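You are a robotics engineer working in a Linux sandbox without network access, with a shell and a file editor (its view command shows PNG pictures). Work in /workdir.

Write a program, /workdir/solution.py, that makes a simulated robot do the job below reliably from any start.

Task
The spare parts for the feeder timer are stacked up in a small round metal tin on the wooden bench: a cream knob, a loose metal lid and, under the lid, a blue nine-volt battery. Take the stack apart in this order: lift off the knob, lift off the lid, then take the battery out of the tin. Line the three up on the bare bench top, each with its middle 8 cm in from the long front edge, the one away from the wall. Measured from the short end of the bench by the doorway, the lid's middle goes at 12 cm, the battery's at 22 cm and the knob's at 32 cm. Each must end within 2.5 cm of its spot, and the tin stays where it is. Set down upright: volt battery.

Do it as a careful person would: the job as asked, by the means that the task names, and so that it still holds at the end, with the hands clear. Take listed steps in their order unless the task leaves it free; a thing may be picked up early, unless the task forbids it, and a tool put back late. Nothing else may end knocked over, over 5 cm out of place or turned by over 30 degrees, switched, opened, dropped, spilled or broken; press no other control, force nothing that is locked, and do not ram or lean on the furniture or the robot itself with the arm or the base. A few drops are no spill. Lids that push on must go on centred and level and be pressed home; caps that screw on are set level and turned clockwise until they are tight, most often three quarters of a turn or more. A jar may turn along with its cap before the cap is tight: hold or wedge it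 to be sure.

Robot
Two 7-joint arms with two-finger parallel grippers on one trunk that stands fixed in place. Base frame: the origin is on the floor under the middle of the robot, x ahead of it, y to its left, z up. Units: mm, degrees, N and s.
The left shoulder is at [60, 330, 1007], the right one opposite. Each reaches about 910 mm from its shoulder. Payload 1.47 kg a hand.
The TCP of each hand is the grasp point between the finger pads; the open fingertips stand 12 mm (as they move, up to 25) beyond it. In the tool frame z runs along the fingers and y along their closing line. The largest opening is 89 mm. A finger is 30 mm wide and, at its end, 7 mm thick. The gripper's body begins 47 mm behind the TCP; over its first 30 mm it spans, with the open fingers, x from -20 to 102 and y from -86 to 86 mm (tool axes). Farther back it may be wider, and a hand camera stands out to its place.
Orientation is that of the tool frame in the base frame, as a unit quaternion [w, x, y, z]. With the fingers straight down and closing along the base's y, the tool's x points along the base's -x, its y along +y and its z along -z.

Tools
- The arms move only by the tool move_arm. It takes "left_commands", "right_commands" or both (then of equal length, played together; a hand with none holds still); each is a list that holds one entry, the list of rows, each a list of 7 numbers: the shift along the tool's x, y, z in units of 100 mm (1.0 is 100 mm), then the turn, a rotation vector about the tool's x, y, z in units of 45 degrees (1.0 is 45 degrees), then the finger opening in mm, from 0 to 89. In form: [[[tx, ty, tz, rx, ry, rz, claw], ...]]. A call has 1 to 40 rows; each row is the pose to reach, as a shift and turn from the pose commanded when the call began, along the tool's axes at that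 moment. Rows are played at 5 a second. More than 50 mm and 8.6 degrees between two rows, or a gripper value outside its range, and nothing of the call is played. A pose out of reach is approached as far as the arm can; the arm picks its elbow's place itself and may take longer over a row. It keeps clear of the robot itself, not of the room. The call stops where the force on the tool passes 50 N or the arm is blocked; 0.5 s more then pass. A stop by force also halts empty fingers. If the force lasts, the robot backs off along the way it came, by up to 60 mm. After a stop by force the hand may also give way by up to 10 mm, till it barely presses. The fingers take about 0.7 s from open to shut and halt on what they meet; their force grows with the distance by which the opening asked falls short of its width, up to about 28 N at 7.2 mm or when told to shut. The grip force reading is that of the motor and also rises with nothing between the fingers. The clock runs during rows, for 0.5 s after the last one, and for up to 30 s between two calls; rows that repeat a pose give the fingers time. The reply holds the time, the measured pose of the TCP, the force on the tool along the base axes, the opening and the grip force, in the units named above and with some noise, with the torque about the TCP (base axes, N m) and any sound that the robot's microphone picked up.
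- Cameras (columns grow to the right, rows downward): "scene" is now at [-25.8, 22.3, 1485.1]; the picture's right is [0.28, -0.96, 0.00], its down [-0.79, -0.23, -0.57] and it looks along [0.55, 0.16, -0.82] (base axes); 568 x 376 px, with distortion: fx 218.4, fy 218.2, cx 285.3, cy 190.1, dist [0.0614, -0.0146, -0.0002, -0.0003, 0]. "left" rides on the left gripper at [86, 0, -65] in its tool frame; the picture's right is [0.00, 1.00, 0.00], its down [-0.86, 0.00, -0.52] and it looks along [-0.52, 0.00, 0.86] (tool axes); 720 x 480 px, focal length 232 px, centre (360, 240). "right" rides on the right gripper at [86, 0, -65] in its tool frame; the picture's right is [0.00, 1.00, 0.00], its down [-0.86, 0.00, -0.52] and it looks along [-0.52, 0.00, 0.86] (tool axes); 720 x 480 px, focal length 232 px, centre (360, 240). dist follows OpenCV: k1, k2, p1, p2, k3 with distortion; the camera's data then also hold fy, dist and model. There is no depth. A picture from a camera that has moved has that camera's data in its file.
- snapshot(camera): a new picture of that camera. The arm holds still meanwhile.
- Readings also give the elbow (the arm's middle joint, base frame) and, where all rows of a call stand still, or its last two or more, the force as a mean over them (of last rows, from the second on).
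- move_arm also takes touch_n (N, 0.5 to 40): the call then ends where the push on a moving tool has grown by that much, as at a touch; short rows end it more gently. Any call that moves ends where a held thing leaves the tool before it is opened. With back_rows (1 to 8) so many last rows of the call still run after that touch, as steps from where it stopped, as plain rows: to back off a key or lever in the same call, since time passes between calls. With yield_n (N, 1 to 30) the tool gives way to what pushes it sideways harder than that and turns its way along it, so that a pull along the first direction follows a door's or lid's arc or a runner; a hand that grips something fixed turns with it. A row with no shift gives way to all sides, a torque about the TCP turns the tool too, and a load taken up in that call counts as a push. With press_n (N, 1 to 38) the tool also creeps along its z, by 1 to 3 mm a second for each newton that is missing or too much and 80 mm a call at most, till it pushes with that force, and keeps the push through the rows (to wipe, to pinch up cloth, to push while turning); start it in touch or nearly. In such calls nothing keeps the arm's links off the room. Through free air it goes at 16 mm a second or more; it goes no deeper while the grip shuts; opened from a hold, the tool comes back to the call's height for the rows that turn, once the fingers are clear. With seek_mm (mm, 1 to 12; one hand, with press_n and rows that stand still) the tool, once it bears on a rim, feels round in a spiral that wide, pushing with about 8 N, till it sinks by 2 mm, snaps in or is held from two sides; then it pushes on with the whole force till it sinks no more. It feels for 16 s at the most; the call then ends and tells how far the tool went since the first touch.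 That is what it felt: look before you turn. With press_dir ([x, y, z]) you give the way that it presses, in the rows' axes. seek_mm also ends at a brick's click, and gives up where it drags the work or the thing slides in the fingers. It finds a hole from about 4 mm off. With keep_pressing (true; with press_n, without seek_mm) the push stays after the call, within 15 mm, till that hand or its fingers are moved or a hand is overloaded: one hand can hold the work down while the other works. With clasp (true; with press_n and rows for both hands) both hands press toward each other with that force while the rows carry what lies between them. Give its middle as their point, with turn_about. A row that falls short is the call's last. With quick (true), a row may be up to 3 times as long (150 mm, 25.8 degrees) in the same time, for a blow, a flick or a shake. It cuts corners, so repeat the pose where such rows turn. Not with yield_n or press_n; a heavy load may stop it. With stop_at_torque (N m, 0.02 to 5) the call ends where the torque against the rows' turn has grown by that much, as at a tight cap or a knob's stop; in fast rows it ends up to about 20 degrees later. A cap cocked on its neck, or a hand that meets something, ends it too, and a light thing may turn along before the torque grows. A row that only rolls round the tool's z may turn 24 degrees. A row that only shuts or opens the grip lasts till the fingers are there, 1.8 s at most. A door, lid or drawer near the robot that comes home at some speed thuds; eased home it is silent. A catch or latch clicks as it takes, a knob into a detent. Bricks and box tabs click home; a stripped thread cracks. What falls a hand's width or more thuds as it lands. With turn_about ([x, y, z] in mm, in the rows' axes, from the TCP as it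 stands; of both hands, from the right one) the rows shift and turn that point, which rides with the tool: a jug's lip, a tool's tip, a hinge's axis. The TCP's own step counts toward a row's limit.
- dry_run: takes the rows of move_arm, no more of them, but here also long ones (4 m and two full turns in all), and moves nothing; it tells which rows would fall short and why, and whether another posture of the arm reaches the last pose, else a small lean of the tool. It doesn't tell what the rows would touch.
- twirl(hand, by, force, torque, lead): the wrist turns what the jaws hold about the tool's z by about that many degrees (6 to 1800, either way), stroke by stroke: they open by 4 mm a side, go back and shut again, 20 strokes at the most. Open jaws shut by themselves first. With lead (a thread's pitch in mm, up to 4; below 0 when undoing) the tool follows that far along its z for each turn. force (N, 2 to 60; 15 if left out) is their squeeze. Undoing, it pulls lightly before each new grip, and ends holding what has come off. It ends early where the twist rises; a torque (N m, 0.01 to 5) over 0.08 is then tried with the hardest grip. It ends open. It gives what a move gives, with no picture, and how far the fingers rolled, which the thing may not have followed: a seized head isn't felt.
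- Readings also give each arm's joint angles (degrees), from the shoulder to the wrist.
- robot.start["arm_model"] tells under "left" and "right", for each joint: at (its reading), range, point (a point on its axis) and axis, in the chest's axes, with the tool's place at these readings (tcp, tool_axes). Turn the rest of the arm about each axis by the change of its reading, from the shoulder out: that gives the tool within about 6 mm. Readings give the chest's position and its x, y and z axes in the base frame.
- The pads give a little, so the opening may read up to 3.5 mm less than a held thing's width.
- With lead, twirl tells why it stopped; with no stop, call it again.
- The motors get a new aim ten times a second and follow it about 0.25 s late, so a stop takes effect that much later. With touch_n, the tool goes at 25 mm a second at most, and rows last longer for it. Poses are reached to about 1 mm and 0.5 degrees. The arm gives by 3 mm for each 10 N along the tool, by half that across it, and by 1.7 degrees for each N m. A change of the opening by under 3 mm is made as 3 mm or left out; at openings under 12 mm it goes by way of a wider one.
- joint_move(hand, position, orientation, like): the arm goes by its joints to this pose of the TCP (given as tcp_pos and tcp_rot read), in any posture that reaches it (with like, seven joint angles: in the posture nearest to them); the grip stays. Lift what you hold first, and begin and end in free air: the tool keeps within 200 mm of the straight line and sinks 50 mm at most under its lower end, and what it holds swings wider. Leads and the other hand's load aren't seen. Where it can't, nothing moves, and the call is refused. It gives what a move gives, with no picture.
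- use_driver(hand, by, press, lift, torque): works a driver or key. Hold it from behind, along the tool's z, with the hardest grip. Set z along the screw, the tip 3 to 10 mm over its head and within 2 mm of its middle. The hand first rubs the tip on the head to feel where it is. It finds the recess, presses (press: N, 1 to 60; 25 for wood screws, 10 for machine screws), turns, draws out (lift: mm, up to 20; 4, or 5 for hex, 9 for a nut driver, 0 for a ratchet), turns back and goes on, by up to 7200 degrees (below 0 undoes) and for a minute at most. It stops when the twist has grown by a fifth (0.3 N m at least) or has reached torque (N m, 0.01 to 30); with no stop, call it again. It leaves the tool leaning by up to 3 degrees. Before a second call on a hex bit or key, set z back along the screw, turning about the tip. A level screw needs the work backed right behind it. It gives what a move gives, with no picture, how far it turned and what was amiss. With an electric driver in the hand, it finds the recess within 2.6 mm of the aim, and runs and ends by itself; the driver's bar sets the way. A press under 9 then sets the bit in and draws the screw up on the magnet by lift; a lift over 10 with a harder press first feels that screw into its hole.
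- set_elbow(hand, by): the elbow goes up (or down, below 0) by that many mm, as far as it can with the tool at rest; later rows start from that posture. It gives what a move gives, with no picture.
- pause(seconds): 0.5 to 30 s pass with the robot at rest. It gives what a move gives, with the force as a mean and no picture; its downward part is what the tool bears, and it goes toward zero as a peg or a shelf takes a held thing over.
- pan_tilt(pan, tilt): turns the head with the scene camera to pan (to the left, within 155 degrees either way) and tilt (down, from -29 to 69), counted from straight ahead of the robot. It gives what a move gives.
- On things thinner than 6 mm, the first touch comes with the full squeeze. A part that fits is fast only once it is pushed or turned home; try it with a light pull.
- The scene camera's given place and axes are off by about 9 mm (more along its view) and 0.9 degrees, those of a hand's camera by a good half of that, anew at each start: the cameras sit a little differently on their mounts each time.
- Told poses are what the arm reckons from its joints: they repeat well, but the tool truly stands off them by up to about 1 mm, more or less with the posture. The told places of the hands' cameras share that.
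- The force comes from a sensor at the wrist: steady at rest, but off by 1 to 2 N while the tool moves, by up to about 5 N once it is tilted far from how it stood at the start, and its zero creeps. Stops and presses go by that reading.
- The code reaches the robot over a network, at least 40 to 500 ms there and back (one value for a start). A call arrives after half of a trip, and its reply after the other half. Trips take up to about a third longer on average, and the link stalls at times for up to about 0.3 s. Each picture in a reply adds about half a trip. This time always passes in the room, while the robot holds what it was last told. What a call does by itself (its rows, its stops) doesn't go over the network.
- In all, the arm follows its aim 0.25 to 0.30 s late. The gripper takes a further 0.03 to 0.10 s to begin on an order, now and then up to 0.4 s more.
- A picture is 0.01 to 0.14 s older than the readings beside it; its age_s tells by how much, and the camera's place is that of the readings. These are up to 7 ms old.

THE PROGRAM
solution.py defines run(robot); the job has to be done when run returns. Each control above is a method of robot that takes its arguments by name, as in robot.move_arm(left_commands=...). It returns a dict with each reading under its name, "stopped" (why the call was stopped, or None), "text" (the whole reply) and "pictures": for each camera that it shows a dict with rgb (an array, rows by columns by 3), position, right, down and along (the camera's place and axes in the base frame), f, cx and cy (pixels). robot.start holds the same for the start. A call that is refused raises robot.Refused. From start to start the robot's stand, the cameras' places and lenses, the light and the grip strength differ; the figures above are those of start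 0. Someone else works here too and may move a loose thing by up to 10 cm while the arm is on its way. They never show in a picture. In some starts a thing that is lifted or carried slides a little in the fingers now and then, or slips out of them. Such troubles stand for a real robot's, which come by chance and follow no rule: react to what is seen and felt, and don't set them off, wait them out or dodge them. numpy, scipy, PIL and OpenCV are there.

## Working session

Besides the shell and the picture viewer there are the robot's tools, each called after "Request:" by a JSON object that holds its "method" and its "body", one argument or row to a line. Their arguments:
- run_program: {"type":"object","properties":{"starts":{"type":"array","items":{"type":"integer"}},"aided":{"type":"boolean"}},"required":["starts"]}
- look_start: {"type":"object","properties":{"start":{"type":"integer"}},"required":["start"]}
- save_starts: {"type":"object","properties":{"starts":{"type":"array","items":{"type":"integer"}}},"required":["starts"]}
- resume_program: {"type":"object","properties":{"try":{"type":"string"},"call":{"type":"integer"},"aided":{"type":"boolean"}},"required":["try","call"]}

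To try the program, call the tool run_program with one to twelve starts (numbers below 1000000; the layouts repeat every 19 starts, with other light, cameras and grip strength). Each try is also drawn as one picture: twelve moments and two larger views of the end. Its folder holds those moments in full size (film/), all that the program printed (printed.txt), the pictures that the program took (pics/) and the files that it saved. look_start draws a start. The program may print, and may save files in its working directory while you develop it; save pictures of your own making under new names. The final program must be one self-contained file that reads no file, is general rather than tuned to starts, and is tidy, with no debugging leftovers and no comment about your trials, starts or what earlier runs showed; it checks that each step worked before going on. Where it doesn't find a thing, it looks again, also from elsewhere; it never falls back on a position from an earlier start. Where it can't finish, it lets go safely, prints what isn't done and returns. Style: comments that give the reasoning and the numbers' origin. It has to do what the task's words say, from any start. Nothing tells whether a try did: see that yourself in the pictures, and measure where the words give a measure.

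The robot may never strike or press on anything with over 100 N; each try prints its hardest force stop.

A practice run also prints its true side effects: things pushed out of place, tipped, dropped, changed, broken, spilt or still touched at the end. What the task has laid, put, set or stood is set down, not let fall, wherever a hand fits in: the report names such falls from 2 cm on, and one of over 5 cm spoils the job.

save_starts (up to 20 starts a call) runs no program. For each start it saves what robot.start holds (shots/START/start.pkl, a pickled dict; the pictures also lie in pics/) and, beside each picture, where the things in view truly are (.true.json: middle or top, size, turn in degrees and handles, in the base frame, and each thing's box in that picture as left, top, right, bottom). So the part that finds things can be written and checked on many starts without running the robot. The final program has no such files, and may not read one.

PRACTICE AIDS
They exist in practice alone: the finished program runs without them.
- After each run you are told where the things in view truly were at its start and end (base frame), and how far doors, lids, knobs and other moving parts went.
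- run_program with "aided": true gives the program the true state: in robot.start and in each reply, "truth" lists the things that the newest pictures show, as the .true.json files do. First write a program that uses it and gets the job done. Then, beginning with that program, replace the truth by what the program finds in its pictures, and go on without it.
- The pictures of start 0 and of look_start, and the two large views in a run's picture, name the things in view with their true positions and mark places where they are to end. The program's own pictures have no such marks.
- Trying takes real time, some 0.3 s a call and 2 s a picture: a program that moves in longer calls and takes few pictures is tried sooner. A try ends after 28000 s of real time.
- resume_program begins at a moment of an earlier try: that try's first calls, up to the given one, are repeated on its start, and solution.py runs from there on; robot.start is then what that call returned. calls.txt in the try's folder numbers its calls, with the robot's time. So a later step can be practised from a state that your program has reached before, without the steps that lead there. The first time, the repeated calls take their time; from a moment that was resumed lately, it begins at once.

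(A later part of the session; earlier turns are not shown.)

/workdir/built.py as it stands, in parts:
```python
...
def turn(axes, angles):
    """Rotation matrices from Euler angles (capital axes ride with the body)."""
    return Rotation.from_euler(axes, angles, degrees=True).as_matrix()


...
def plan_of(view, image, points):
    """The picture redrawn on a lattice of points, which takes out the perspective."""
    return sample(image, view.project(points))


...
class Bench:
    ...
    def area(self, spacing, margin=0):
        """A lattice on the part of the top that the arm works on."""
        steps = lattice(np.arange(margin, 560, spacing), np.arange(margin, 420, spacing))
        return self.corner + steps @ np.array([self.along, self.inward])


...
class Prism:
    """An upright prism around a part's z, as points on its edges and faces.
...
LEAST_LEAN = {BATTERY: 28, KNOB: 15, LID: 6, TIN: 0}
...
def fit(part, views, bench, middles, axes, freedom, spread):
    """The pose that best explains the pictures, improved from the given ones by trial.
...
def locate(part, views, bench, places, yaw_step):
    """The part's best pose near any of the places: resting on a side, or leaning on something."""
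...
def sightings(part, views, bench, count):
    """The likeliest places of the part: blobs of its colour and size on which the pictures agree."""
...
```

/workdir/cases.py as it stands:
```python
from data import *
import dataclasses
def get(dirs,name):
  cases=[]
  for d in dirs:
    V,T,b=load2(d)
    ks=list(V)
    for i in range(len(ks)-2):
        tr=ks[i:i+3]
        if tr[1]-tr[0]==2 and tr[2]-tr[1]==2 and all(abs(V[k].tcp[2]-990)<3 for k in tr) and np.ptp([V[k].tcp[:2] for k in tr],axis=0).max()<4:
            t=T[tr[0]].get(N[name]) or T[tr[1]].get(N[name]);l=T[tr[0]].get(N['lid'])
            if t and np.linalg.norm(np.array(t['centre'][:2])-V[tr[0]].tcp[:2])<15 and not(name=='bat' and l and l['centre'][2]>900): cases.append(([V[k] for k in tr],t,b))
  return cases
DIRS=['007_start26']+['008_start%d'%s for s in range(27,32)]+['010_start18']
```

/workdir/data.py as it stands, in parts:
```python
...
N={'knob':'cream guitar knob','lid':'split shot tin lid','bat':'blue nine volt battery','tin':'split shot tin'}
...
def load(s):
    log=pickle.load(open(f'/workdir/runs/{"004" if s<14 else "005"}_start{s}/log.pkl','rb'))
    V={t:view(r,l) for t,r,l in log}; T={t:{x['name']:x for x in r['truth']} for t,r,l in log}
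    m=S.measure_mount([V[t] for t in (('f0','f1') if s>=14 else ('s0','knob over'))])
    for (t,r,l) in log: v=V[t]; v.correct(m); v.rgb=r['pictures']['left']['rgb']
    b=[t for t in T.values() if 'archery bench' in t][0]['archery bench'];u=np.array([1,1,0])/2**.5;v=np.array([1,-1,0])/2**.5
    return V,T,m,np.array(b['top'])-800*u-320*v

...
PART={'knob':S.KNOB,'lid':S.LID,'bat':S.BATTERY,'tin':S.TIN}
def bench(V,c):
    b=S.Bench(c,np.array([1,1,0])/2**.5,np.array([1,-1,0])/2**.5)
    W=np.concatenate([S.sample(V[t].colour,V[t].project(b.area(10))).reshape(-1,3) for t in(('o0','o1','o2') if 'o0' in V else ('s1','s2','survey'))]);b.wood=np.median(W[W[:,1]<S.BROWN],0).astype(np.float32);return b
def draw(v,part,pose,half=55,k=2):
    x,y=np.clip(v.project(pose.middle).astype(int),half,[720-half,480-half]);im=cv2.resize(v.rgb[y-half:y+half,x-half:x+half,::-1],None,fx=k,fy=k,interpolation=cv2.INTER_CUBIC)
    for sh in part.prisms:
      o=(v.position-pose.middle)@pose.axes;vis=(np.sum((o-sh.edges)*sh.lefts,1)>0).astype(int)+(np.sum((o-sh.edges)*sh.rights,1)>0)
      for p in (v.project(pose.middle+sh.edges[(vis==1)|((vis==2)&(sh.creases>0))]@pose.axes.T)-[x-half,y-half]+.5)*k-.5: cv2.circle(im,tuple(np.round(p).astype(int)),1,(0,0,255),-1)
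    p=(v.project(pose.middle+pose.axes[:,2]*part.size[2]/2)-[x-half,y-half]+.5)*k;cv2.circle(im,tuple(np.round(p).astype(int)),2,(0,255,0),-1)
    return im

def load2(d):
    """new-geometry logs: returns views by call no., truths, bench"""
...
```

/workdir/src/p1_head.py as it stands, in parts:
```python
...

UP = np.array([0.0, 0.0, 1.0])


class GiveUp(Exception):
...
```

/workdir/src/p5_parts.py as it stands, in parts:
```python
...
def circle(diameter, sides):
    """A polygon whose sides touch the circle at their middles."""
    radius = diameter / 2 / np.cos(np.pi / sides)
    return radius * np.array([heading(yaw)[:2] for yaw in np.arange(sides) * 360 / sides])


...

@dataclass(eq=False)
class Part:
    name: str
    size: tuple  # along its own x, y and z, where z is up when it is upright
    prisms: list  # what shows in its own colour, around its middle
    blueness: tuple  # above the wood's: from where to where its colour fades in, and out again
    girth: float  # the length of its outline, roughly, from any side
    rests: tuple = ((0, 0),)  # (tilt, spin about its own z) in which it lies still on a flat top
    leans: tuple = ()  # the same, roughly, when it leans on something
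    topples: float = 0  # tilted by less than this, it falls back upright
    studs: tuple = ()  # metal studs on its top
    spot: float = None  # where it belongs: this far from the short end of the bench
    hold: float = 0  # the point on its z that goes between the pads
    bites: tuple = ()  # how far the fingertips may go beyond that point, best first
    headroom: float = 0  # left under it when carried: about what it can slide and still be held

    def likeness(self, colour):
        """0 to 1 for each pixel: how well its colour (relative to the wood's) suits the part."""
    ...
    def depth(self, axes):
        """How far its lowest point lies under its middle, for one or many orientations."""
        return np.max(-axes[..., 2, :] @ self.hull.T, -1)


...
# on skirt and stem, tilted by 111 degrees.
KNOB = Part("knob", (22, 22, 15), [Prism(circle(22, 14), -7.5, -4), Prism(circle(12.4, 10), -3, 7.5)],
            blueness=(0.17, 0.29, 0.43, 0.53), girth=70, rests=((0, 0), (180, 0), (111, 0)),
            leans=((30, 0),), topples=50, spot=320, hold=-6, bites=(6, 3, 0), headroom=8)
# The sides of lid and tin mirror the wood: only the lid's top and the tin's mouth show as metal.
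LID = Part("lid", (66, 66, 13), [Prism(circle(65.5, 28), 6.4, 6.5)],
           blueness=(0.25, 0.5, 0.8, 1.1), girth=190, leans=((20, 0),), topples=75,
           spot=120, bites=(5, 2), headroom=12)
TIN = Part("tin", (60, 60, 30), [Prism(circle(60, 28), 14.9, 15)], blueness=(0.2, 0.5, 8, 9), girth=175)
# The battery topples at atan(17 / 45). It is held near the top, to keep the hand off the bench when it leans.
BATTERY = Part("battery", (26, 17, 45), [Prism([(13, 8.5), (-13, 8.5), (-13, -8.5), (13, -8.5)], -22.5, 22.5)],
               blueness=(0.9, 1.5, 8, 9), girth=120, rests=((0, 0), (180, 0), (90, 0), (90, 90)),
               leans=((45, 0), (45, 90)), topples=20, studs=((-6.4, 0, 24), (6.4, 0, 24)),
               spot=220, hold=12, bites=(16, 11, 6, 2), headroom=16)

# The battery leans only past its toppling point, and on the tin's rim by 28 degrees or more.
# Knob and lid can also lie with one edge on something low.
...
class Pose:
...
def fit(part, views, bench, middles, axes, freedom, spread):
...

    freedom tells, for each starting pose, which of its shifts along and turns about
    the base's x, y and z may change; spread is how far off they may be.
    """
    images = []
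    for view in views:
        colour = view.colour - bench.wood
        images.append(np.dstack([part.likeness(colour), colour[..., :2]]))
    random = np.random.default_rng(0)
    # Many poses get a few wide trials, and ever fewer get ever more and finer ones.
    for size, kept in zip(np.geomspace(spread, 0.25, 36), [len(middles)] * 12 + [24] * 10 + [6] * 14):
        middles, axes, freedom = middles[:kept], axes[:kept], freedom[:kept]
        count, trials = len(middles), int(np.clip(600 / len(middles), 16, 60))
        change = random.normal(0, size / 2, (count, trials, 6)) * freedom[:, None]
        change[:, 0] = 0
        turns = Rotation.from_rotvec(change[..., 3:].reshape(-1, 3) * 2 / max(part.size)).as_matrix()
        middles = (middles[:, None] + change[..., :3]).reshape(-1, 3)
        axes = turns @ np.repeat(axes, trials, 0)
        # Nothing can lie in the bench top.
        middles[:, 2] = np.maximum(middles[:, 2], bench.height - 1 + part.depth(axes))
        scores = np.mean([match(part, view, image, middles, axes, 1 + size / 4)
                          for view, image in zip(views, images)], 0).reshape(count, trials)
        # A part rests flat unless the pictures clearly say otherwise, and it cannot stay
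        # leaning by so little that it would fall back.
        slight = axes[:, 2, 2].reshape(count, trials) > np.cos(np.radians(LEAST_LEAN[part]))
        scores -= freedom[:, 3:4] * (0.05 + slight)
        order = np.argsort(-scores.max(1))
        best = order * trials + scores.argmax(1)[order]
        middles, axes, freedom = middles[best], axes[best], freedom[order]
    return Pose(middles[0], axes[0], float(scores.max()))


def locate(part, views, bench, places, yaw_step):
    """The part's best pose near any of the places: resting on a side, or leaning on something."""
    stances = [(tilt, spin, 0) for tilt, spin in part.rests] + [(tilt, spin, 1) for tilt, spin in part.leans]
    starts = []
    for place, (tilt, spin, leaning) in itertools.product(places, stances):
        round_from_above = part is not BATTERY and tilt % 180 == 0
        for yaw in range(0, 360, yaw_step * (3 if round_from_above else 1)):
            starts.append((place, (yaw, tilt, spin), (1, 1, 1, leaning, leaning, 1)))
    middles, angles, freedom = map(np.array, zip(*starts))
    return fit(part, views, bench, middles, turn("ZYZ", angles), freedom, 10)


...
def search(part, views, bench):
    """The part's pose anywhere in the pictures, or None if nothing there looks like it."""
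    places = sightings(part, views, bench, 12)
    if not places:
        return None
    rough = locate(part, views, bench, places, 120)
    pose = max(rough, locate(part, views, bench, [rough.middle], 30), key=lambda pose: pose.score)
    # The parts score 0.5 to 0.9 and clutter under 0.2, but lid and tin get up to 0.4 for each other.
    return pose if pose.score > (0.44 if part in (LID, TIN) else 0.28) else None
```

View /workdir/v/a.png

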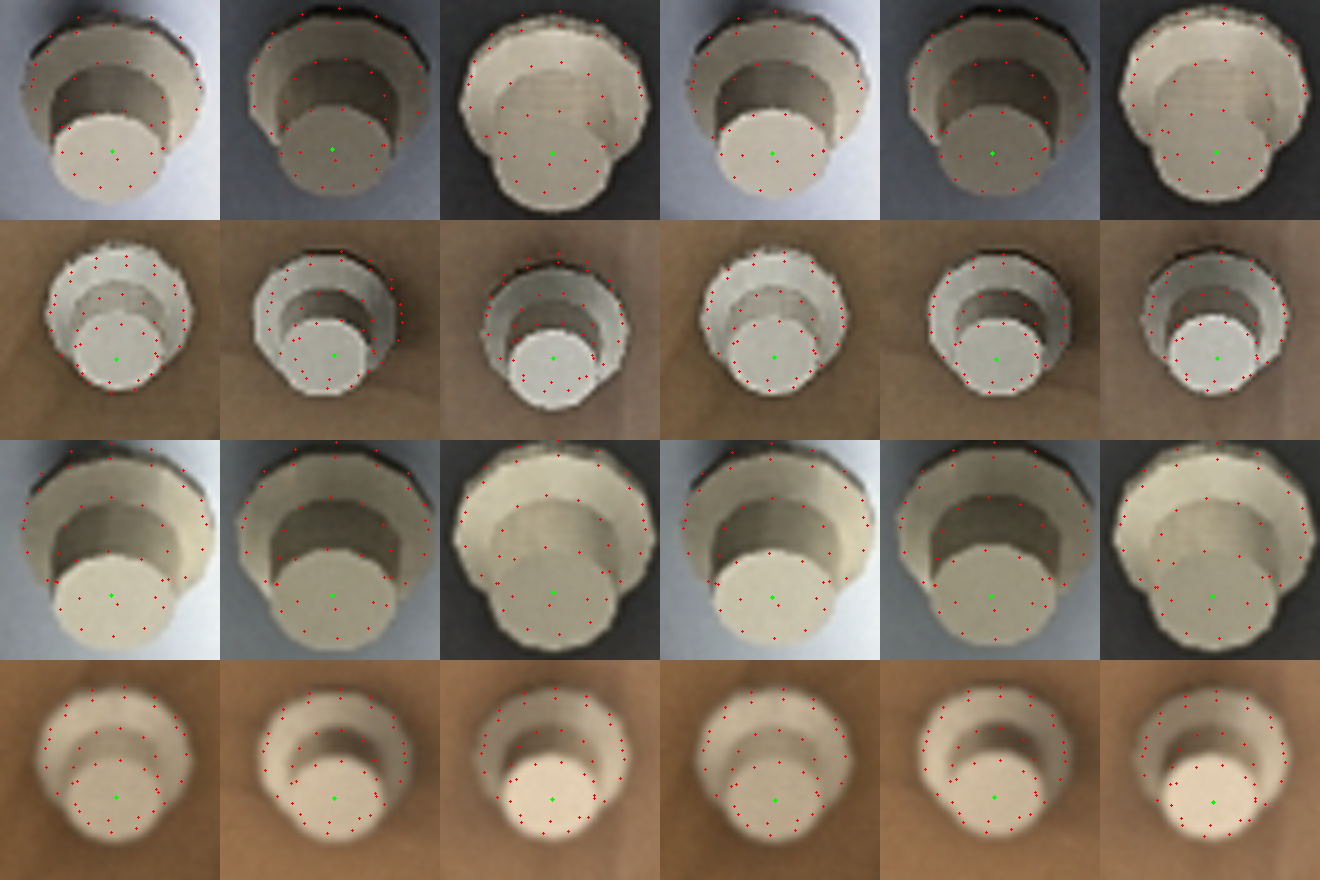

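```bash
cd /workdir && cat t_search.py; cat > t6.py <<'EOF'
from cases import *
import sys
def model(w,d,lo,hi,sz,bl): return dataclasses.replace(S.BATTERY,prisms=[S.Prism([(w/2,d/2),(-w/2,d/2),(-w/2,-d/2),(w/2,-d/2)],lo,hi)],studs=((-6.2,0,sz),(6.2,0,sz)),blueness=(*bl,8,9))
sets=[]
for s in map(int,sys.argv[1:]):
    V,T,m,c=load(s);b=bench(V,c);ks=list(V)
    if s==int(sys.argv[1]):print(ks)
    import re,collections
    g=collections.defaultdict(list)
    for k in ks: g[re.sub(r'\d+$','',k)].append(k)
    for name,tr in g.items():
        if len(tr)>=3:
            t=[T[k].get(N['bat']) for k in tr if T[k].get(N['bat'])]
            if t: sets.append((s,name,[V[k] for k in tr[:3]],t[0],b))
for s,name,vs,t,b in sets:
    o=f"{s} {name:12s} true z{t['centre'][2]:.0f} t{t['tilt']:3d}"
    for bl in((0.9,1.5),(0.7,1.2),(0.6,1.1)):
        P=model(25,16,-21.5,21.5,23.5,bl);S.LEAST_LEAN[P]=28;old=S.BATTERY;S.BATTERY=P
        pl=S.sightings(P,vs,b,12);near=[p for p in pl if np.linalg.norm(p[:2]-t['centre'][:2])<40];far=[p for p in pl if np.linalg.norm(p[:2]-t['centre'][:2])>=60]
        r=near and S.locate(P,vs,b,near[:1],30);f=far and S.locate(P,vs,b,far,120)
        o+=' | '+(f"{r.score:.2f} t{r.tilt:3.0f} e{np.linalg.norm(r.middle-t['centre']):4.1f}" if r else '-'*15)+(f" f{f.score:5.2f}" if f else '       ');S.BATTERY=old
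    print(o,flush=True)
EOF
(python t6.py 14 15 16 17 18 19 > /tmp/a.txt & python t6.py 20 21 22 23 24 25 > /tmp/b.txt; wait); cat /tmp/a.txt; tail -n +2 /tmp/b.txt
```

```text
import sys,time;sys.path.insert(0,'/workdir')
from data import *
np.set_printoptions(precision=1,suppress=True,linewidth=200)
for s in map(int,sys.argv[1:]):
    V,T,m,c=load(s);b=bench(V,c);out=[];t=time.time()
    for tag,key in(('o','knob'),('o','lid'),('o','bat'),('o','tin'),('e','knob'),('e','lid'),('e','bat'),('e','tin'),('bat','bat')):
        W=[V[tag+str(i)] for i in range(3)];tr={**T[tag+'0'],**T[tag+'1'],**T[tag+'2']}.get(N[key]);P=PART[key]
        pl=S.sightings(P,W,b,30);rank=[i for i,q in enumerate(pl) if tr and np.linalg.norm(q-tr['centre'])<20]
        p=S.search(P,W,b);e=np.linalg.norm(p.middle-tr['centre']) if tr and p else 99
        out.append(f'{tag[0]}.{key}:#{rank[0] if rank else "-"}'+('%s%d%s'%('*' if e<8 else '!',p.score*100,'T' if e<8 and abs(p.tilt-tr['tilt'])>8 else '') if p else ''))
    print(s,*out,round(time.time()-t),flush=True)
['f0', 'f1', 'o0', 'o1', 'o2', 'stack0', 'stack1', 'stack2', 'lid over', 'bat over', 'held', 'e0', 'e1', 'e2', 'knob0', 'knob1', 'knob2', 'lid0', 'lid1', 'lid2', 'bat0', 'bat1', 'bat2']
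14 o            true z906 t  0 | --------------- f-0.21 | --------------- f-0.08 | --------------- f 0.00
14 stack        true z906 t  0 | --------------- f 0.01 | --------------- f 0.05 | --------------- f 0.06
14 e            true z902 t  0 | 0.57 t  0 e 1.6 f-0.20 | 0.90 t  0 e 2.4 f-0.07 | 0.99 t  0 e 2.6 f-0.02
14 knob         true z902 t  0 | ---------------        | ---------------        | ---------------       
14 lid          true z902 t  0 | 0.50 t  0 e 2.7        | 0.84 t  0 e 2.4        | 0.96 t  0 e 2.1       
14 bat          true z902 t  0 | 0.68 t  0 e 1.6        | 0.94 t  0 e 1.8        | 1.01 t  0 e 1.7       
15 e            true z893 t 90 | 0.67 t 90 e 3.3        | 0.86 t 90 e 5.0 f-0.08 | 0.89 t 90 e 5.9 f-0.01
15 knob         true z893 t 90 | 0.82 t 89 e 2.9        | 0.95 t 90 e 4.2        | 0.95 t 90 e 4.4       
15 lid          true z893 t 90 | 0.80 t 89 e 1.8        | 0.98 t 90 e 3.8        | 1.01 t 90 e 3.9       
15 bat          true z893 t 90 | 0.67 t 90 e 2.7        | 0.86 t 85 e 4.1        | 0.88 t 90 e 4.7       
16 e            true z906 t  0 | 0.70 t  0 e 2.4 f-0.20 | 0.89 t  0 e 3.4 f-0.08 | 0.93 t  0 e 3.3 f-0.03
16 knob         true z906 t  0 | --------------- f-0.01 | --------------- f 0.05 | --------------- f-0.00
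16 lid          true z906 t  0 | 0.55 t  0 e 2.4        | 0.75 t  0 e 2.3        | 0.80 t  0 e 3.0       
16 bat          true z906 t  0 | 0.71 t  0 e 1.9 f 0.01 | 0.59 t 41 e17.2 f 0.06 | 0.61 t 31 e11.5 f 0.07
17 e            true z910 t 41 | 0.76 t 43 e 1.8 f-0.15 | 0.89 t 44 e 2.9 f-0.04 | 0.88 t 45 e 3.0 f 0.03
17 knob         true z910 t 41 | 0.56 t 41 e 1.6 f 0.01 | 0.64 t 41 e 2.4 f 0.10 | 0.62 t 41 e 2.2 f 0.11
17 lid          true z910 t 41 | 0.68 t 45 e 3.7        | 1.10 t 43 e 2.0        | 1.09 t 43 e 1.8 f-0.05
17 bat          true z910 t 41 | 0.91 t 42 e 1.4 f-0.05 | 1.03 t 44 e 1.7 f 0.07 | 1.02 t 43 e 2.0 f 0.10
18 o            true z906 t  0 | --------------- f-0.19 | --------------- f-0.06 | --------------- f-0.06
18 stack        true z906 t  0 | --------------- f 0.02 | --------------- f 0.01 | --------------- f 0.06
18 e            true z893 t 90 | 0.40 t 91 e 2.9 f-0.18 | 0.52 t 90 e 7.0 f-0.05 | 0.56 t 90 e 4.1 f-0.01
18 knob         true z893 t 90 | 0.56 t 90 e 4.6 f-0.07 | 0.64 t 90 e 5.2 f 0.04 | 0.67 t 90 e 6.0 f 0.06
18 lid          true z893 t 90 | 0.45 t 90 e 4.0        | 0.75 t 90 e 4.6        | 0.84 t 90 e 5.2 f-0.15
18 bat          true z893 t 90 | 0.65 t 90 e 5.1        | 0.77 t 90 e 6.4        | 0.81 t 90 e 6.3       
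19 e            true z908 t 51 | 0.89 t 51 e 1.4 f-0.15 | 1.00 t 53 e 2.1 f-0.03 | 0.99 t 53 e 2.4 f 0.02
19 knob         true z908 t 51 | 0.29 t 51 e 3.2 f-0.01 | 0.36 t 54 e 3.2 f 0.03 | 0.35 t 51 e 4.3 f 0.02
19 lid          true z908 t 51 | 0.68 t 45 e 2.2 f 0.43 | 0.75 t 49 e 2.4        | 0.75 t 48 e 3.4       
19 bat          true z908 t 51 | 0.63 t 38 e 2.5 f 0.02 | 0.76 t 38 e 2.9 f 0.11 | 0.88 t 50 e 2.5 f 0.12
20 o            true z906 t  0 | --------------- f-0.14 | --------------- f 0.02 | --------------- f 0.08
20 stack        true z906 t  0 | --------------- f 0.01 | --------------- f 0.05 | --------------- f 0.12
20 e            true z906 t  0 | 0.82 t  0 e 4.0 f-0.14 | 0.97 t  0 e 4.3 f 0.02 | 0.99 t  0 e 4.4 f 0.03
20 knob         true z906 t  0 | 0.56 t  0 e 4.7 f 0.05 | 0.65 t  0 e 3.5 f 0.11 | 0.62 t  0 e 2.8 f 0.12
20 lid          true z906 t  0 | 0.62 t  0 e 2.2        | 0.85 t  0 e 2.0        | 0.89 t  0 e 2.1       
20 bat          true z906 t  0 | 0.65 t  0 e 3.6 f 0.02 | 0.79 t  0 e 3.5 f 0.07 | 0.80 t  0 e 3.1 f 0.10
21 e            true z906 t  0 | 0.79 t  0 e 1.4 f-0.20 | 0.93 t  0 e 2.4 f-0.10 | 0.92 t  0 e 3.0 f-0.03
21 knob         true z906 t  0 | 0.40 t  0 e 5.4 f-0.00 | 0.48 t  0 e 3.8 f 0.05 | 0.48 t  0 e 3.8 f 0.06
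21 lid          true z906 t  0 | 0.53 t  0 e 4.6 f 0.53 | 0.74 t  0 e 3.9        | 0.55 t 90 e15.9       
21 bat          true z906 t  0 | 0.60 t 28 e 9.4 f 0.03 | 0.74 t  0 e 2.2 f 0.04 | 0.77 t  0 e 2.2 f 0.08
22 e            true z906 t  0 | 0.87 t  0 e 2.8 f-0.16 | 0.99 t  0 e 2.4 f-0.05 | 0.98 t  0 e 2.0 f 0.00
22 knob         true z906 t  0 | 0.67 t  0 e 1.3 f-0.13 | 0.72 t  0 e 1.8 f 0.04 | 0.70 t  0 e 2.1 f 0.10
22 lid          true z906 t  0 | 0.47 t  0 e 2.5 f-0.00 | 0.56 t  0 e 1.1 f 0.04 | 0.56 t  0 e 1.0 f 0.09
22 bat          true z906 t  0 | 0.60 t 28 e10.6 f-0.05 | 0.81 t  0 e 2.9 f-0.03 | 0.82 t  0 e 3.0 f 0.02
23 o            true z906 t  0 | --------------- f-0.20 | --------------- f-0.09 | --------------- f-0.04
23 stack        true z906 t  0 | --------------- f-0.02 | --------------- f 0.06 | --------------- f 0.09
23 e            true z893 t 90 | 0.55 t 90 e 1.1 f-0.20 | 0.77 t 90 e 2.0 f-0.09 | 0.83 t 90 e 2.2 f-0.03
23 knob         true z893 t 90 | 0.61 t 90 e 1.3 f-0.03 | 0.70 t 90 e 2.1 f 0.11 | 0.72 t 90 e 2.4 f 0.14
23 lid          true z893 t 90 | 0.47 t 90 e 4.4        | 0.80 t 90 e 3.4        | 0.93 t 90 e 3.1 f-0.14
23 bat          true z893 t 90 | 0.70 t 90 e 2.0 f-0.01 | 0.91 t 90 e 1.9 f 0.02 | 0.95 t 90 e 2.0 f 0.04
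24 e            true z906 t  0 | 0.73 t  0 e 1.4 f-0.18 | 0.90 t  0 e 2.4 f-0.07 | 0.93 t  0 e 2.7 f-0.03
24 knob         true z906 t  0 | 0.55 t  0 e 1.3 f 0.02 | 0.64 t  0 e 1.2 f 0.09 | 0.66 t  0 e 1.2 f 0.10
24 lid          true z906 t  0 | 0.51 t  0 e 7.0        | 0.66 t  0 e 6.0        | 0.68 t  0 e 3.2 f 0.43
24 bat          true z906 t  0 | 0.31 t  0 e 6.8 f 0.00 | 0.57 t 29 e11.0 f 0.08 | 0.96 t  0 e 2.9 f 0.11
25 e            true z906 t  0 | 0.76 t  0 e 2.5        | 0.96 t  0 e 3.2 f-0.06 | 0.96 t  0 e 3.1 f 0.01
25 knob         true z906 t  0 | --------------- f 0.00 | --------------- f 0.01 | --------------- f 0.06
25 lid          true z906 t  0 | 0.50 t  0 e 1.6        | 0.71 t  0 e 1.5        | 0.59 t  0 e11.9       
25 bat          true z906 t  0 | 0.61 t  0 e 1.2 f-0.16 | 0.85 t  0 e 2.0 f 0.01 | 0.90 t  0 e 2.4 f 0.07
```

```bash
cd /workdir && cp -r src src_v1 && python - <<'EOF'
import re
p='src/p5_parts.py';s=open(p).read()
s=s.replace('[Prism(circle(22, 14), -7.5, -4), Prism(circle(12.4, 10), -3, 7.5)]','[Prism(circle(22.6, 14), -7.5, -4), Prism(circle(13.4, 10), -3, 8)]')
s=s.replace('''BATTERY = Part("battery", (26, 17, 45), [Prism([(13, 8.5), (-13, 8.5), (-13, -8.5), (13, -8.5)], -22.5, 22.5)],
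               blueness=(0.9, 1.5, 8, 9), girth=120, rests=((0, 0), (180, 0), (90, 0), (90, 90)),
               leans=((45, 0), (45, 90)), topples=20, studs=((-6.4, 0, 24), (6.4, 0, 24)),''','''BATTERY = Part("battery", (26, 17, 45), [Prism([(12.5, 8), (-12.5, 8), (-12.5, -8), (12.5, -8)], -21.5, 21.5)],
               blueness=(0.7, 1.2, 8, 9), girth=120, rests=((0, 0), (90, 0), (90, 90)),
               leans=((45, 0), (45, 90)), topples=20, studs=((-6.2, 0, 24), (6.2, 0, 24)),''')
open(p,'w').write(s)
EOF
cat > bench.py <<'EOF'
"""python bench.py PARTS half : search() on every logged close triple"""
from cases import *
import sys,re,collections,time,glob
parts=sys.argv[1].split(',');half=int(sys.argv[2])
def sets():
    for i,s in enumerate(range(14,26)):
        if i%2!=half: continue
        V,T,m,c=load(s);b=bench(V,c)
        for name in('stack','knob','lid','bat'):
            tr=[name+str(i) for i in range(3)]
            if tr[0] in V: yield f'{s}{name}',[V[k] for k in tr],{**T[tr[0]],**T[tr[1]],**T[tr[2]]},b
    for i,d in enumerate(DIRS+sys.argv[3:]):
        if i%2!=half: continue
        V,T,b=load2(d);ks=list(V);i=0;n=0
        while i<len(ks)-2:
            tr=ks[i:i+3]
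            if tr[1]-tr[0]==2 and tr[2]-tr[1]==2 and all(abs(V[k].tcp[2]-990)<3 for k in tr) and np.ptp([V[k].tcp[:2] for k in tr],axis=0).max()<4:
                n+=1;i+=3
                if n<20: yield f'{d}@{tr[0]}',[V[k] for k in tr],{**T[tr[0]],**T[tr[1]],**T[tr[2]]},b
            else:i+=1
R=collections.defaultdict(list)
if __name__=='__main__':
  for tag,vs,T,b in sets():
    for key in parts:
        t=T.get(N[key]);l=T.get(N['lid'])
        if not t or np.linalg.norm(np.array(t['centre'][:2])-np.mean([v.tcp[:2] for v in vs],0))>45: continue
        if key in('bat','tin') and l and l['centre'][2]>915: continue
        t0=time.process_time();p=S.search(PART[key],vs,b);dt=time.process_time()-t0
        if not p: print(tag,key,'NONE',t['centre'],t['tilt']);continue
        e=p.middle-t['centre'];dt_=abs(p.tilt-t['tilt']);dt_=min(dt_,abs(180-p.tilt-t['tilt'])) if key=='bat' else dt_
        R[key].append((p.score,np.linalg.norm(e[:2]),e[2],dt))
        if np.linalg.norm(e[:2])>3.5 or abs(e[2])>4.5 or dt_>8: print(tag,key,'score %.2f'%p.score,e.round(1),'tilt %.0f/%d'%(p.tilt,t['tilt']),flush=True)
  for k,r in R.items(): r=np.array(r);print(k,len(r),'mean',r.mean(0).round(2),'min',r.min(0).round(2),'max',r.max(0).round(2))
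EOF
(python bench.py bat,knob 0 > /tmp/a.txt & python bench.py bat,knob 1 > /tmp/b.txt; wait); cat /tmp/a.txt /tmp/b.txt
```

```text
18bat bat score 0.77 [-2.2 -0.7  5.8] tilt 90/90
010_start18@54 knob score 0.57 [ 1.2 -0.6  3.8] tilt 120/111
010_start18@90 knob score 0.56 [0.9 1.1 3.4] tilt 121/111
010_start18@114 knob NONE [600.0, 130.0, 889.0] 111
010_start18@268 knob score 0.54 [0.5 0.3 3.3] tilt 120/111
knob 28 mean [0.8  0.84 2.14 3.47] min [ 0.47  0.08 -0.78  3.15] max [1.11 1.84 4.24 3.8 ]
bat 20 mean [0.88 0.88 2.39 1.65] min [0.52 0.1  0.06 1.25] max [1.19 2.3  5.79 3.66]
17knob knob score 0.90 [-0.2 -0.3  4.5] tilt 180/180
21bat bat score 0.76 [-8.3  4.7  1.4] tilt 28/0
knob 21 mean [0.98 0.77 2.24 3.31] min [ 0.87  0.07 -0.01  3.14] max [1.1  2.18 4.53 3.41]
bat 13 mean [0.87 1.74 2.27 1.75] min [0.74 0.21 0.67 1.29] max [1.09 9.53 4.28 3.11]
```

```bash
cd /workdir && cat > t7.py <<'EOF'
from cases import *
rows=[]
for s in (21,24,16):
    V,T,m,c=load(s);b=bench(V,c);vs=[V['bat%d'%i] for i in range(3)];t=T['bat0'][N['bat']];print(t,T['bat0'][N['tin']]['centre'])
    r=S.fit(S.BATTERY,vs,b,np.array([t['centre']],float),S.turn('Z',t['yaw'])[None],np.array([(1,1,1,0,0,1)]),3)
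    st=np.array([(yaw,35,sp) for yaw in range(0,360,20) for sp in(0,90)]);q=S.fit(S.BATTERY,vs,b,np.tile(np.array(t['centre'],float),(len(st),1)),S.turn('ZYZ',st),np.ones((len(st),6)),10)
    print(s,r.score,q.score,q.tilt,q.middle-t['centre'])
    rows.append(np.hstack([draw(v,S.BATTERY,p,54,2) for p in(r,q) for v in vs]))
cv2.imwrite('v/a.png',np.vstack(rows))
EOF
python t7.py
```

```text
{'name': 'blue nine volt battery', 'centre': [598.0, 32.0, 906.0], 'size': [26.0, 17.0, 45.0], 'yaw': 41.0, 'tilt': 0, 'foot_top_z': [884.0, 929.0]} [590.0, 25.0, 895.0]
21 0.7354995587179025 0.7080958938310953 28.015939075139507 [-8.9836197   5.25873672  1.61797688]
{'name': 'blue nine volt battery', 'centre': [543.0, -27.0, 906.0], 'size': [26.0, 17.0, 45.0], 'yaw': 52.0, 'tilt': 0, 'foot_top_z': [884.0, 929.0]} [548.0, -18.0, 895.0]
24 0.9343937970547648 0.5839395499779919 28.29792798475459 [ 9.52195036 -1.80541411  4.40709037]
{'name': 'blue nine volt battery', 'centre': [548.0, -22.0, 906.0], 'size': [26.0, 17.0, 45.0], 'yaw': 58.0, 'tilt': 0, 'foot_top_z': [884.0, 929.0]} [552.0, -14.0, 895.0]
16 0.9253499160196085 0.6772893468784703 28.07334379872433 [5.40455369 7.84316164 4.77924509]
```

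View /workdir/v/a.png

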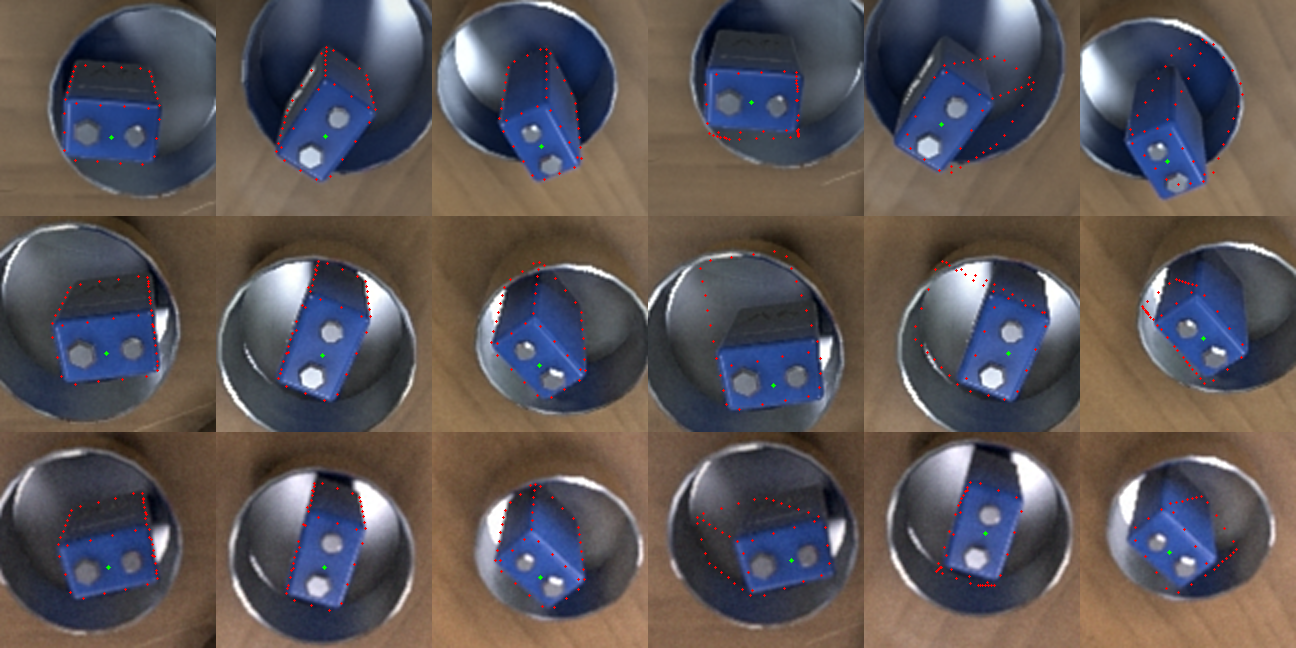

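```bash
cd /workdir && python - <<'EOF'
p='src/p5_parts.py';s=open(p).read()
a=s.index("        # A part rests flat unless the pictures clearly");b=s.index("def locate(")
s=s[:a]+'''        best = np.arange(count) * trials + scores.argmax(1)
        # A part rests flat unless the pictures clearly say otherwise, and it cannot stay
        # leaning by so little that it would fall back.
        slight = abs(axes[best, 2, 2]) > np.cos(np.radians(part.least_lean))
        scores = scores.max(1) - freedom[:, 3] * (0.08 + slight)
        order = np.argsort(-scores)
        middles, axes, freedom = middles[best[order]], axes[best[order]], freedom[order]
    return Pose(middles[0], axes[0], float(scores.max()))


'''+s[b:]
a=s.index("# The battery leans only past");b=s.index("@dataclass\nclass Pose")
s=s[:a]+s[b:]
s=s.replace('''    topples: float = 0  # tilted''','''    least_lean: float = 0  # it is never found leaning by less
    topples: float = 0  # tilted''')
s=s.replace("leans=((30, 0),), topples=50,","leans=((30, 0),), least_lean=15, topples=60,")
s=s.replace("leans=((20, 0),), topples=75,","leans=((20, 0),), least_lean=6, topples=75,")
s=s.replace("leans=((45, 0), (45, 90)), topples=20, studs=((-6.2, 0, 24), (6.2, 0, 24)),\n               spot","leans=((45, 0), (45, 90)), least_lean=24, topples=20, studs=((-6.2, 0, 24), (6.2, 0, 24)),\n               spot")
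open(p,'w').write(s)
EOF
(python bench.py bat,knob,lid,tin 0 > /tmp/a.txt & python bench.py bat,knob,lid,tin 1 > /tmp/b.txt; wait); cat /tmp/a.txt /tmp/b.txt
```

```text
18knob knob score 0.72 [-1.7 -0.3  5.6] tilt 111/111
18bat bat score 0.77 [-2.2 -0.6  5.7] tilt 90/90
010_start18@90 knob score 0.52 [0.9 1.2 3.5] tilt 121/111
010_start18@108 knob score 0.49 [1.3 0.  4.1] tilt 121/111
010_start18@114 knob NONE [600.0, 130.0, 889.0] 111
010_start18@214 knob score 0.50 [1.4 0.4 3.5] tilt 121/111
knob 28 mean [0.79 0.86 2.16 3.34] min [ 0.48  0.13 -0.78  3.12] max [1.11 1.77 5.57 3.66]
lid 23 mean [0.85 0.75 0.55 1.73] min [ 0.61  0.06 -0.8   1.59] max [0.94 1.87 3.14 1.95]
bat 20 mean [0.88 0.9  2.33 1.54] min [0.52 0.13 0.06 1.2 ] max [1.19 2.28 5.71 2.71]
tin 10 mean [ 0.81  0.58 -0.06  0.97] min [ 0.75  0.12 -0.64  0.89] max [0.88 1.53 1.13 1.02]
17knob knob score 0.90 [-0.2 -0.3  4.6] tilt 180/180
17lid lid score 0.95 [0.2 0.4 2. ] tilt 0/180
17bat bat score 0.61 [2.  1.  0.4] tilt 58/41
knob 21 mean [0.98 0.78 2.23 3.28] min [0.87 0.07 0.09 3.14] max [1.11 2.18 4.58 3.38]
lid 23 mean [0.88 0.91 1.08 1.71] min [ 0.73  0.23 -0.31  1.51] max [0.95 2.49 3.07 1.96]
bat 13 mean [0.84 1.15 2.27 1.77] min [0.61 0.21 0.44 1.22] max [1.09 2.69 4.37 2.78]
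tin 8 mean [0.81 0.83 0.75 0.99] min [0.71 0.3  0.08 0.9 ] max [0.85 2.15 2.18 1.07]
```

```bash
cd /workdir && python - <<'EOF'
p='src/p5_parts.py';s=open(p).read()
s=s.replace("    random = np.random.default_rng(0)\n","")
s=s.replace("change = random.normal(","change = RANDOM.normal(")
a=s.index("    rough = locate(part, views, bench, places, 120)")
s=s[:a]+'''    pose = locate(part, views, bench, places, 120)
    # Trials can settle on a second-best pose, so they start afresh from the best one, twice.
    for _ in range(2):
        pose = max(pose, locate(part, views, bench, [pose.middle], 30), key=lambda pose: pose.score)
    # The parts score 0.5 to 1.1 and clutter under 0.2, but lid and tin get up to 0.4 for each other.
    if pose.score < (0.44 if part in (LID, TIN) else 0.3):
        return None
    # Heights come out up to 6 mm too great, and the lowest thing to lie on is the 13 mm lid.
    gap = pose.middle[2] - part.depth(pose.axes) - bench.height
    pose.middle[2] -= gap * (gap < 9)
    return pose


'''
open(p,'w').write(s)
p='src/p1_head.py';s=open(p).read()
s=s.replace("UP = np.array([0.0, 0.0, 1.0])\n","UP = np.array([0.0, 0.0, 1.0])\nRANDOM = np.random.default_rng(0)\n")
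open(p,'w').write(s)
EOF
cat > t8.py <<'EOF'
from cases import *
V,T,b=load2('010_start18');vs=[V[k] for k in(114,116,118)];t=T[114][N['knob']]
pl=S.sightings(S.KNOB,vs,b,12);print(np.round(pl),t)
r=S.locate(S.KNOB,vs,b,[np.array(t['centre'],float)],30);print(r.score,r.tilt)
rows=[np.hstack([draw(v,S.KNOB,r,40,4) for v in vs])]
vs=[V[k] for k in(108,110,112)];r=S.locate(S.KNOB,vs,b,[np.array(t['centre'],float)],30);print(r.score,r.tilt)
rows+=[np.hstack([draw(v,S.KNOB,r,40,4) for v in vs])]
cv2.imwrite('v/a.png',np.vstack(rows))
EOF
python t8.py
```

```text
[[458. 105. 902.]
 [522. 168. 938.]
 [804. -59. 932.]
 [827. -69. 920.]
 [547. 194. 920.]
 [893. -50. 908.]
 [848. -14. 932.]
 [870. -31. 920.]
 [566. 213. 902.]
 [787. -38. 944.]
 [859. -80. 908.]
 [770.  52. 896.]] {'name': 'cream guitar knob', 'centre': [600.0, 130.0, 889.0], 'size': [22.0, 22.0, 15.0], 'yaw': 117.0, 'tilt': 111, 'foot_top_z': [871.0, 906.0]}
0.4250972875288325 110.99999999999999
0.4722389492905359 111.00000000000001
```

View /workdir/v/a.png

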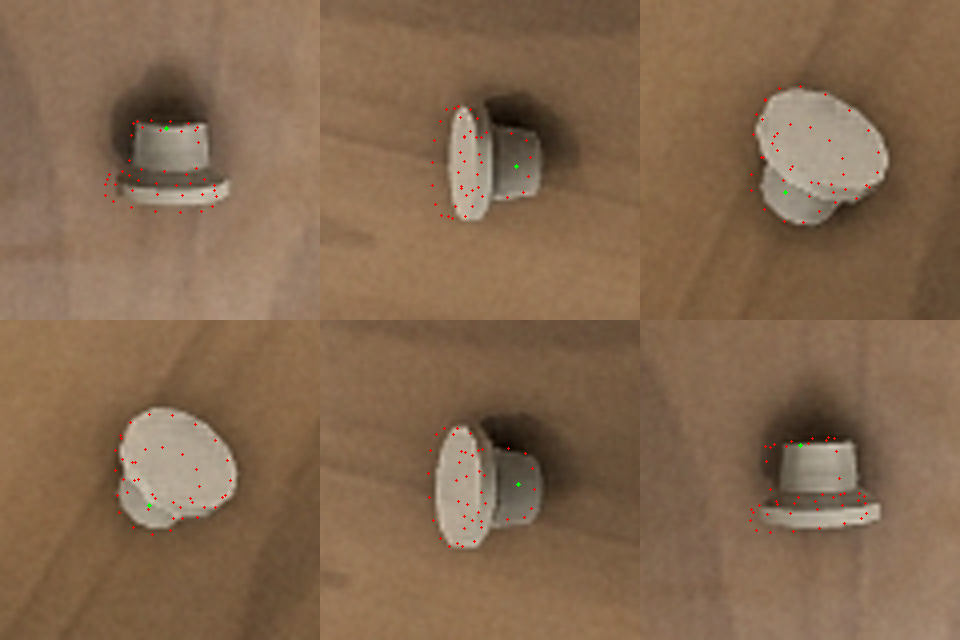

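```bash
cd /workdir && cat > t9.py <<'EOF'
from cases import *
from scipy.optimize import minimize
import time,copy
PIV=np.array([0,0,12.])
def turned(v,w):
    v=copy.copy(v);R=S.Rotation.from_rotvec(v.tool@w,degrees=True).as_matrix();p=v.tcp+v.tool@PIV
    v.position=p+R@(v.position-p);v.axes=R@v.axes;return v
def agree(views,points):
    g=[]
    for view in views:
        plan=S.plan_of(view,view.colour,points);light=np.nan_to_num(plan[...,0])
        grain=cv2.GaussianBlur(light,(0,0),0.7)-cv2.GaussianBlur(light,(0,0),2)
        brown=cv2.erode(np.uint8(plan[...,1]<S.BROWN),np.ones((7,7),np.uint8));g.append(np.tanh(grain/0.02)*brown)
    return np.sum(np.sum(g,0)**2-np.sum(np.square(g),0))
def calib(views,b):
    w=np.zeros(3)
    for sp in(5,2.5):
        pts=b.area(sp);r=minimize(lambda w:-agree([turned(v,w) for v in views],pts),w,method='Nelder-Mead',options=dict(initial_simplex=w+np.vstack([np.zeros(3),np.eye(3)*sp/8]),xatol=.03,fatol=1e9));w=r.x
    return w,-r.fun,agree(views,pts)
if __name__=='__main__':
  for d in DIRS:
    V,T,b=load2(d);ks=list(V);t0=time.time();w,a,a0=calib([V[k] for k in ks[:5]],b);o=f'{d} w {w.round(2)} {a0:.0f}->{a:.0f} {time.time()-t0:.1f}s'
    print(o)
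    for key in('knob','lid','bat'):
        C=get([d],key)[:2]
        for vs,t,_ in C:
            r0=S.locate(PART[key],vs,b,[np.array(t['centre'],float)],30);r1=S.locate(PART[key],[turned(v,w) for v in vs],b,[np.array(t['centre'],float)],30)
            print('    ',key,'%.2f -> %.2f'%(r0.score,r1.score),(r0.middle-t['centre']).round(1),(r1.middle-t['centre']).round(1))
EOF
python t9.py
```

```text
007_start26 w [-0.16  0.14 -0.05] 59992->71830 0.4s
     knob 1.02 -> 1.02 [ 0.5 -0.3  0.9] [ 0.3 -0.1  0.7]
     knob 1.12 -> 1.11 [0.2 0.1 2.8] [0.1 0.3 2.1]
     lid 0.88 -> 0.87 [ 0.1 -0.2  0.8] [ 0.1 -0.3  0.7]
     lid 0.88 -> 0.89 [-1.  -0.   0.8] [-1.  -0.1  0.6]
     bat 0.84 -> 0.84 [ 0.1 -0.1  3.9] [ 0.1 -0.2  3.8]
     bat 0.87 -> 0.87 [-0.   0.2  3.7] [-0.  -0.2  3.8]
008_start27 w [-0.11  0.18 -0.33] 51412->67431 0.4s
     knob 1.03 -> 1.02 [1.1 1.8 0.8] [1.1 2.  0.6]
     knob 1.11 -> 1.10 [0.9 1.7 1.3] [1.  1.7 0.4]
     lid 0.87 -> 0.87 [0.6 2.1 0.3] [0.6 2.  0.2]
     lid 0.88 -> 0.89 [ 0.7  2.4 -0. ] [ 0.7  2.4 -0.2]
     bat 0.89 -> 0.88 [0.  2.7 2.8] [-0.1  2.4  2.9]
     bat 1.09 -> 1.09 [0.7 2.1 1.4] [0.7 2.1 1. ]
008_start28 w [ 0.2  -0.17  0.5 ] 62819->80506 0.3s
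     knob 1.04 -> 1.04 [-0.1 -0.5  0.4] [-0.3 -0.4  0.3]
     knob 1.06 -> 1.06 [-0.2  0.4 -0.5] [-0.2  0.6  0.2]
     lid 0.88 -> 0.87 [-0.6  0.1 -0.3] [-0.5  0.1  0. ]
     lid 0.88 -> 0.88 [-0.2  0.9 -0.6] [-0.1  0.9 -0.4]
     bat 0.90 -> 0.89 [0.1 0.4 2.6] [0.1 0.7 3.1]
     bat 1.19 -> 1.19 [0.  0.8 0.3] [0.  0.9 0.6]
008_start29 w [-0.01  0.34  0.55] 59105->73932 0.4s
     knob 1.00 -> 0.99 [-0.2  0.5  0.8] [-0.2  0.4  0.3]
     knob 1.10 -> 1.09 [-0.2  0.   2.4] [-0.3  0.1  1.3]
     lid 0.88 -> 0.88 [-0.1  0.5  0.7] [-0.2  0.4  0.3]
     lid 0.90 -> 0.90 [-0.4  0.3  0.2] [-0.3  0.4 -0.2]
     bat 0.78 -> 0.79 [-0.1  0.1  4.4] [0.  0.3 3.7]
     bat 0.74 -> 0.75 [-0.3  0.1  2. ] [-0.1 -0.   1.6]
008_start30 w [0.03 0.14 0.21] 61646->63626 0.3s
     knob 0.98 -> 0.97 [ 0.3  0.2 -0.7] [ 0.4  0.2 -0.9]
     knob 1.12 -> 1.11 [-0.2  0.1  0.7] [-0.3  0.1  0.5]
     lid 0.83 -> 0.83 [-0.2  0.3 -0.8] [-0.2  0.2 -0.9]
     lid 0.84 -> 0.84 [-0.   0.8 -0.7] [-0.   0.8 -0.9]
     bat 0.77 -> 0.78 [0.  0.6 1.5] [0.1 0.5 1.5]
     bat 0.85 -> 0.85 [0.3 1.  1.9] [0.3 1.  1.6]
008_start31 w [-0.71  0.48  0.63] 14307->58041 0.4s
     knob 0.95 -> 0.97 [-0.   0.2  1.8] [-0.3  0.3  1.1]
     knob 0.91 -> 1.05 [-0.   0.2  4.1] [-0.1 -0.1  2.7]
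     lid 0.81 -> 0.84 [-0.7  0.4  1.7] [-0.9  0.3  1. ]
     lid 0.82 -> 0.85 [-0.8  0.4  1.6] [-1.   0.5  0.9]
     bat 0.77 -> 0.80 [-1.   1.   4.7] [-1.1  0.6  3.8]
     bat 0.83 -> 0.89 [-0.2 -0.1  2.5] [-0.4 -0.4  1.9]
010_start18 w [ 0.92  0.69 -0.12] 18362->62575 0.4s
     knob 0.52 -> 0.89 [ 0.4 -1.1  3.2] [ 0.2 -0.3  1.6]
     knob 0.54 -> 0.89 [ 1.1 -1.1  3. ] [0.3 0.2 1.8]
     lid 0.61 -> 0.89 [-0.5  0.5  2.5] [-0.1  0.7  0.6]
     lid 0.61 -> 0.90 [-0.7 -0.6  2.4] [-0.4 -0.4  0.4]
     bat 0.71 -> 0.91 [-1.4 -0.6  1.9] [-0.4 -0.1  1. ]
     bat 0.74 -> 0.98 [-0.6  0.1  2.3] [-0.   0.3  1.3]
```

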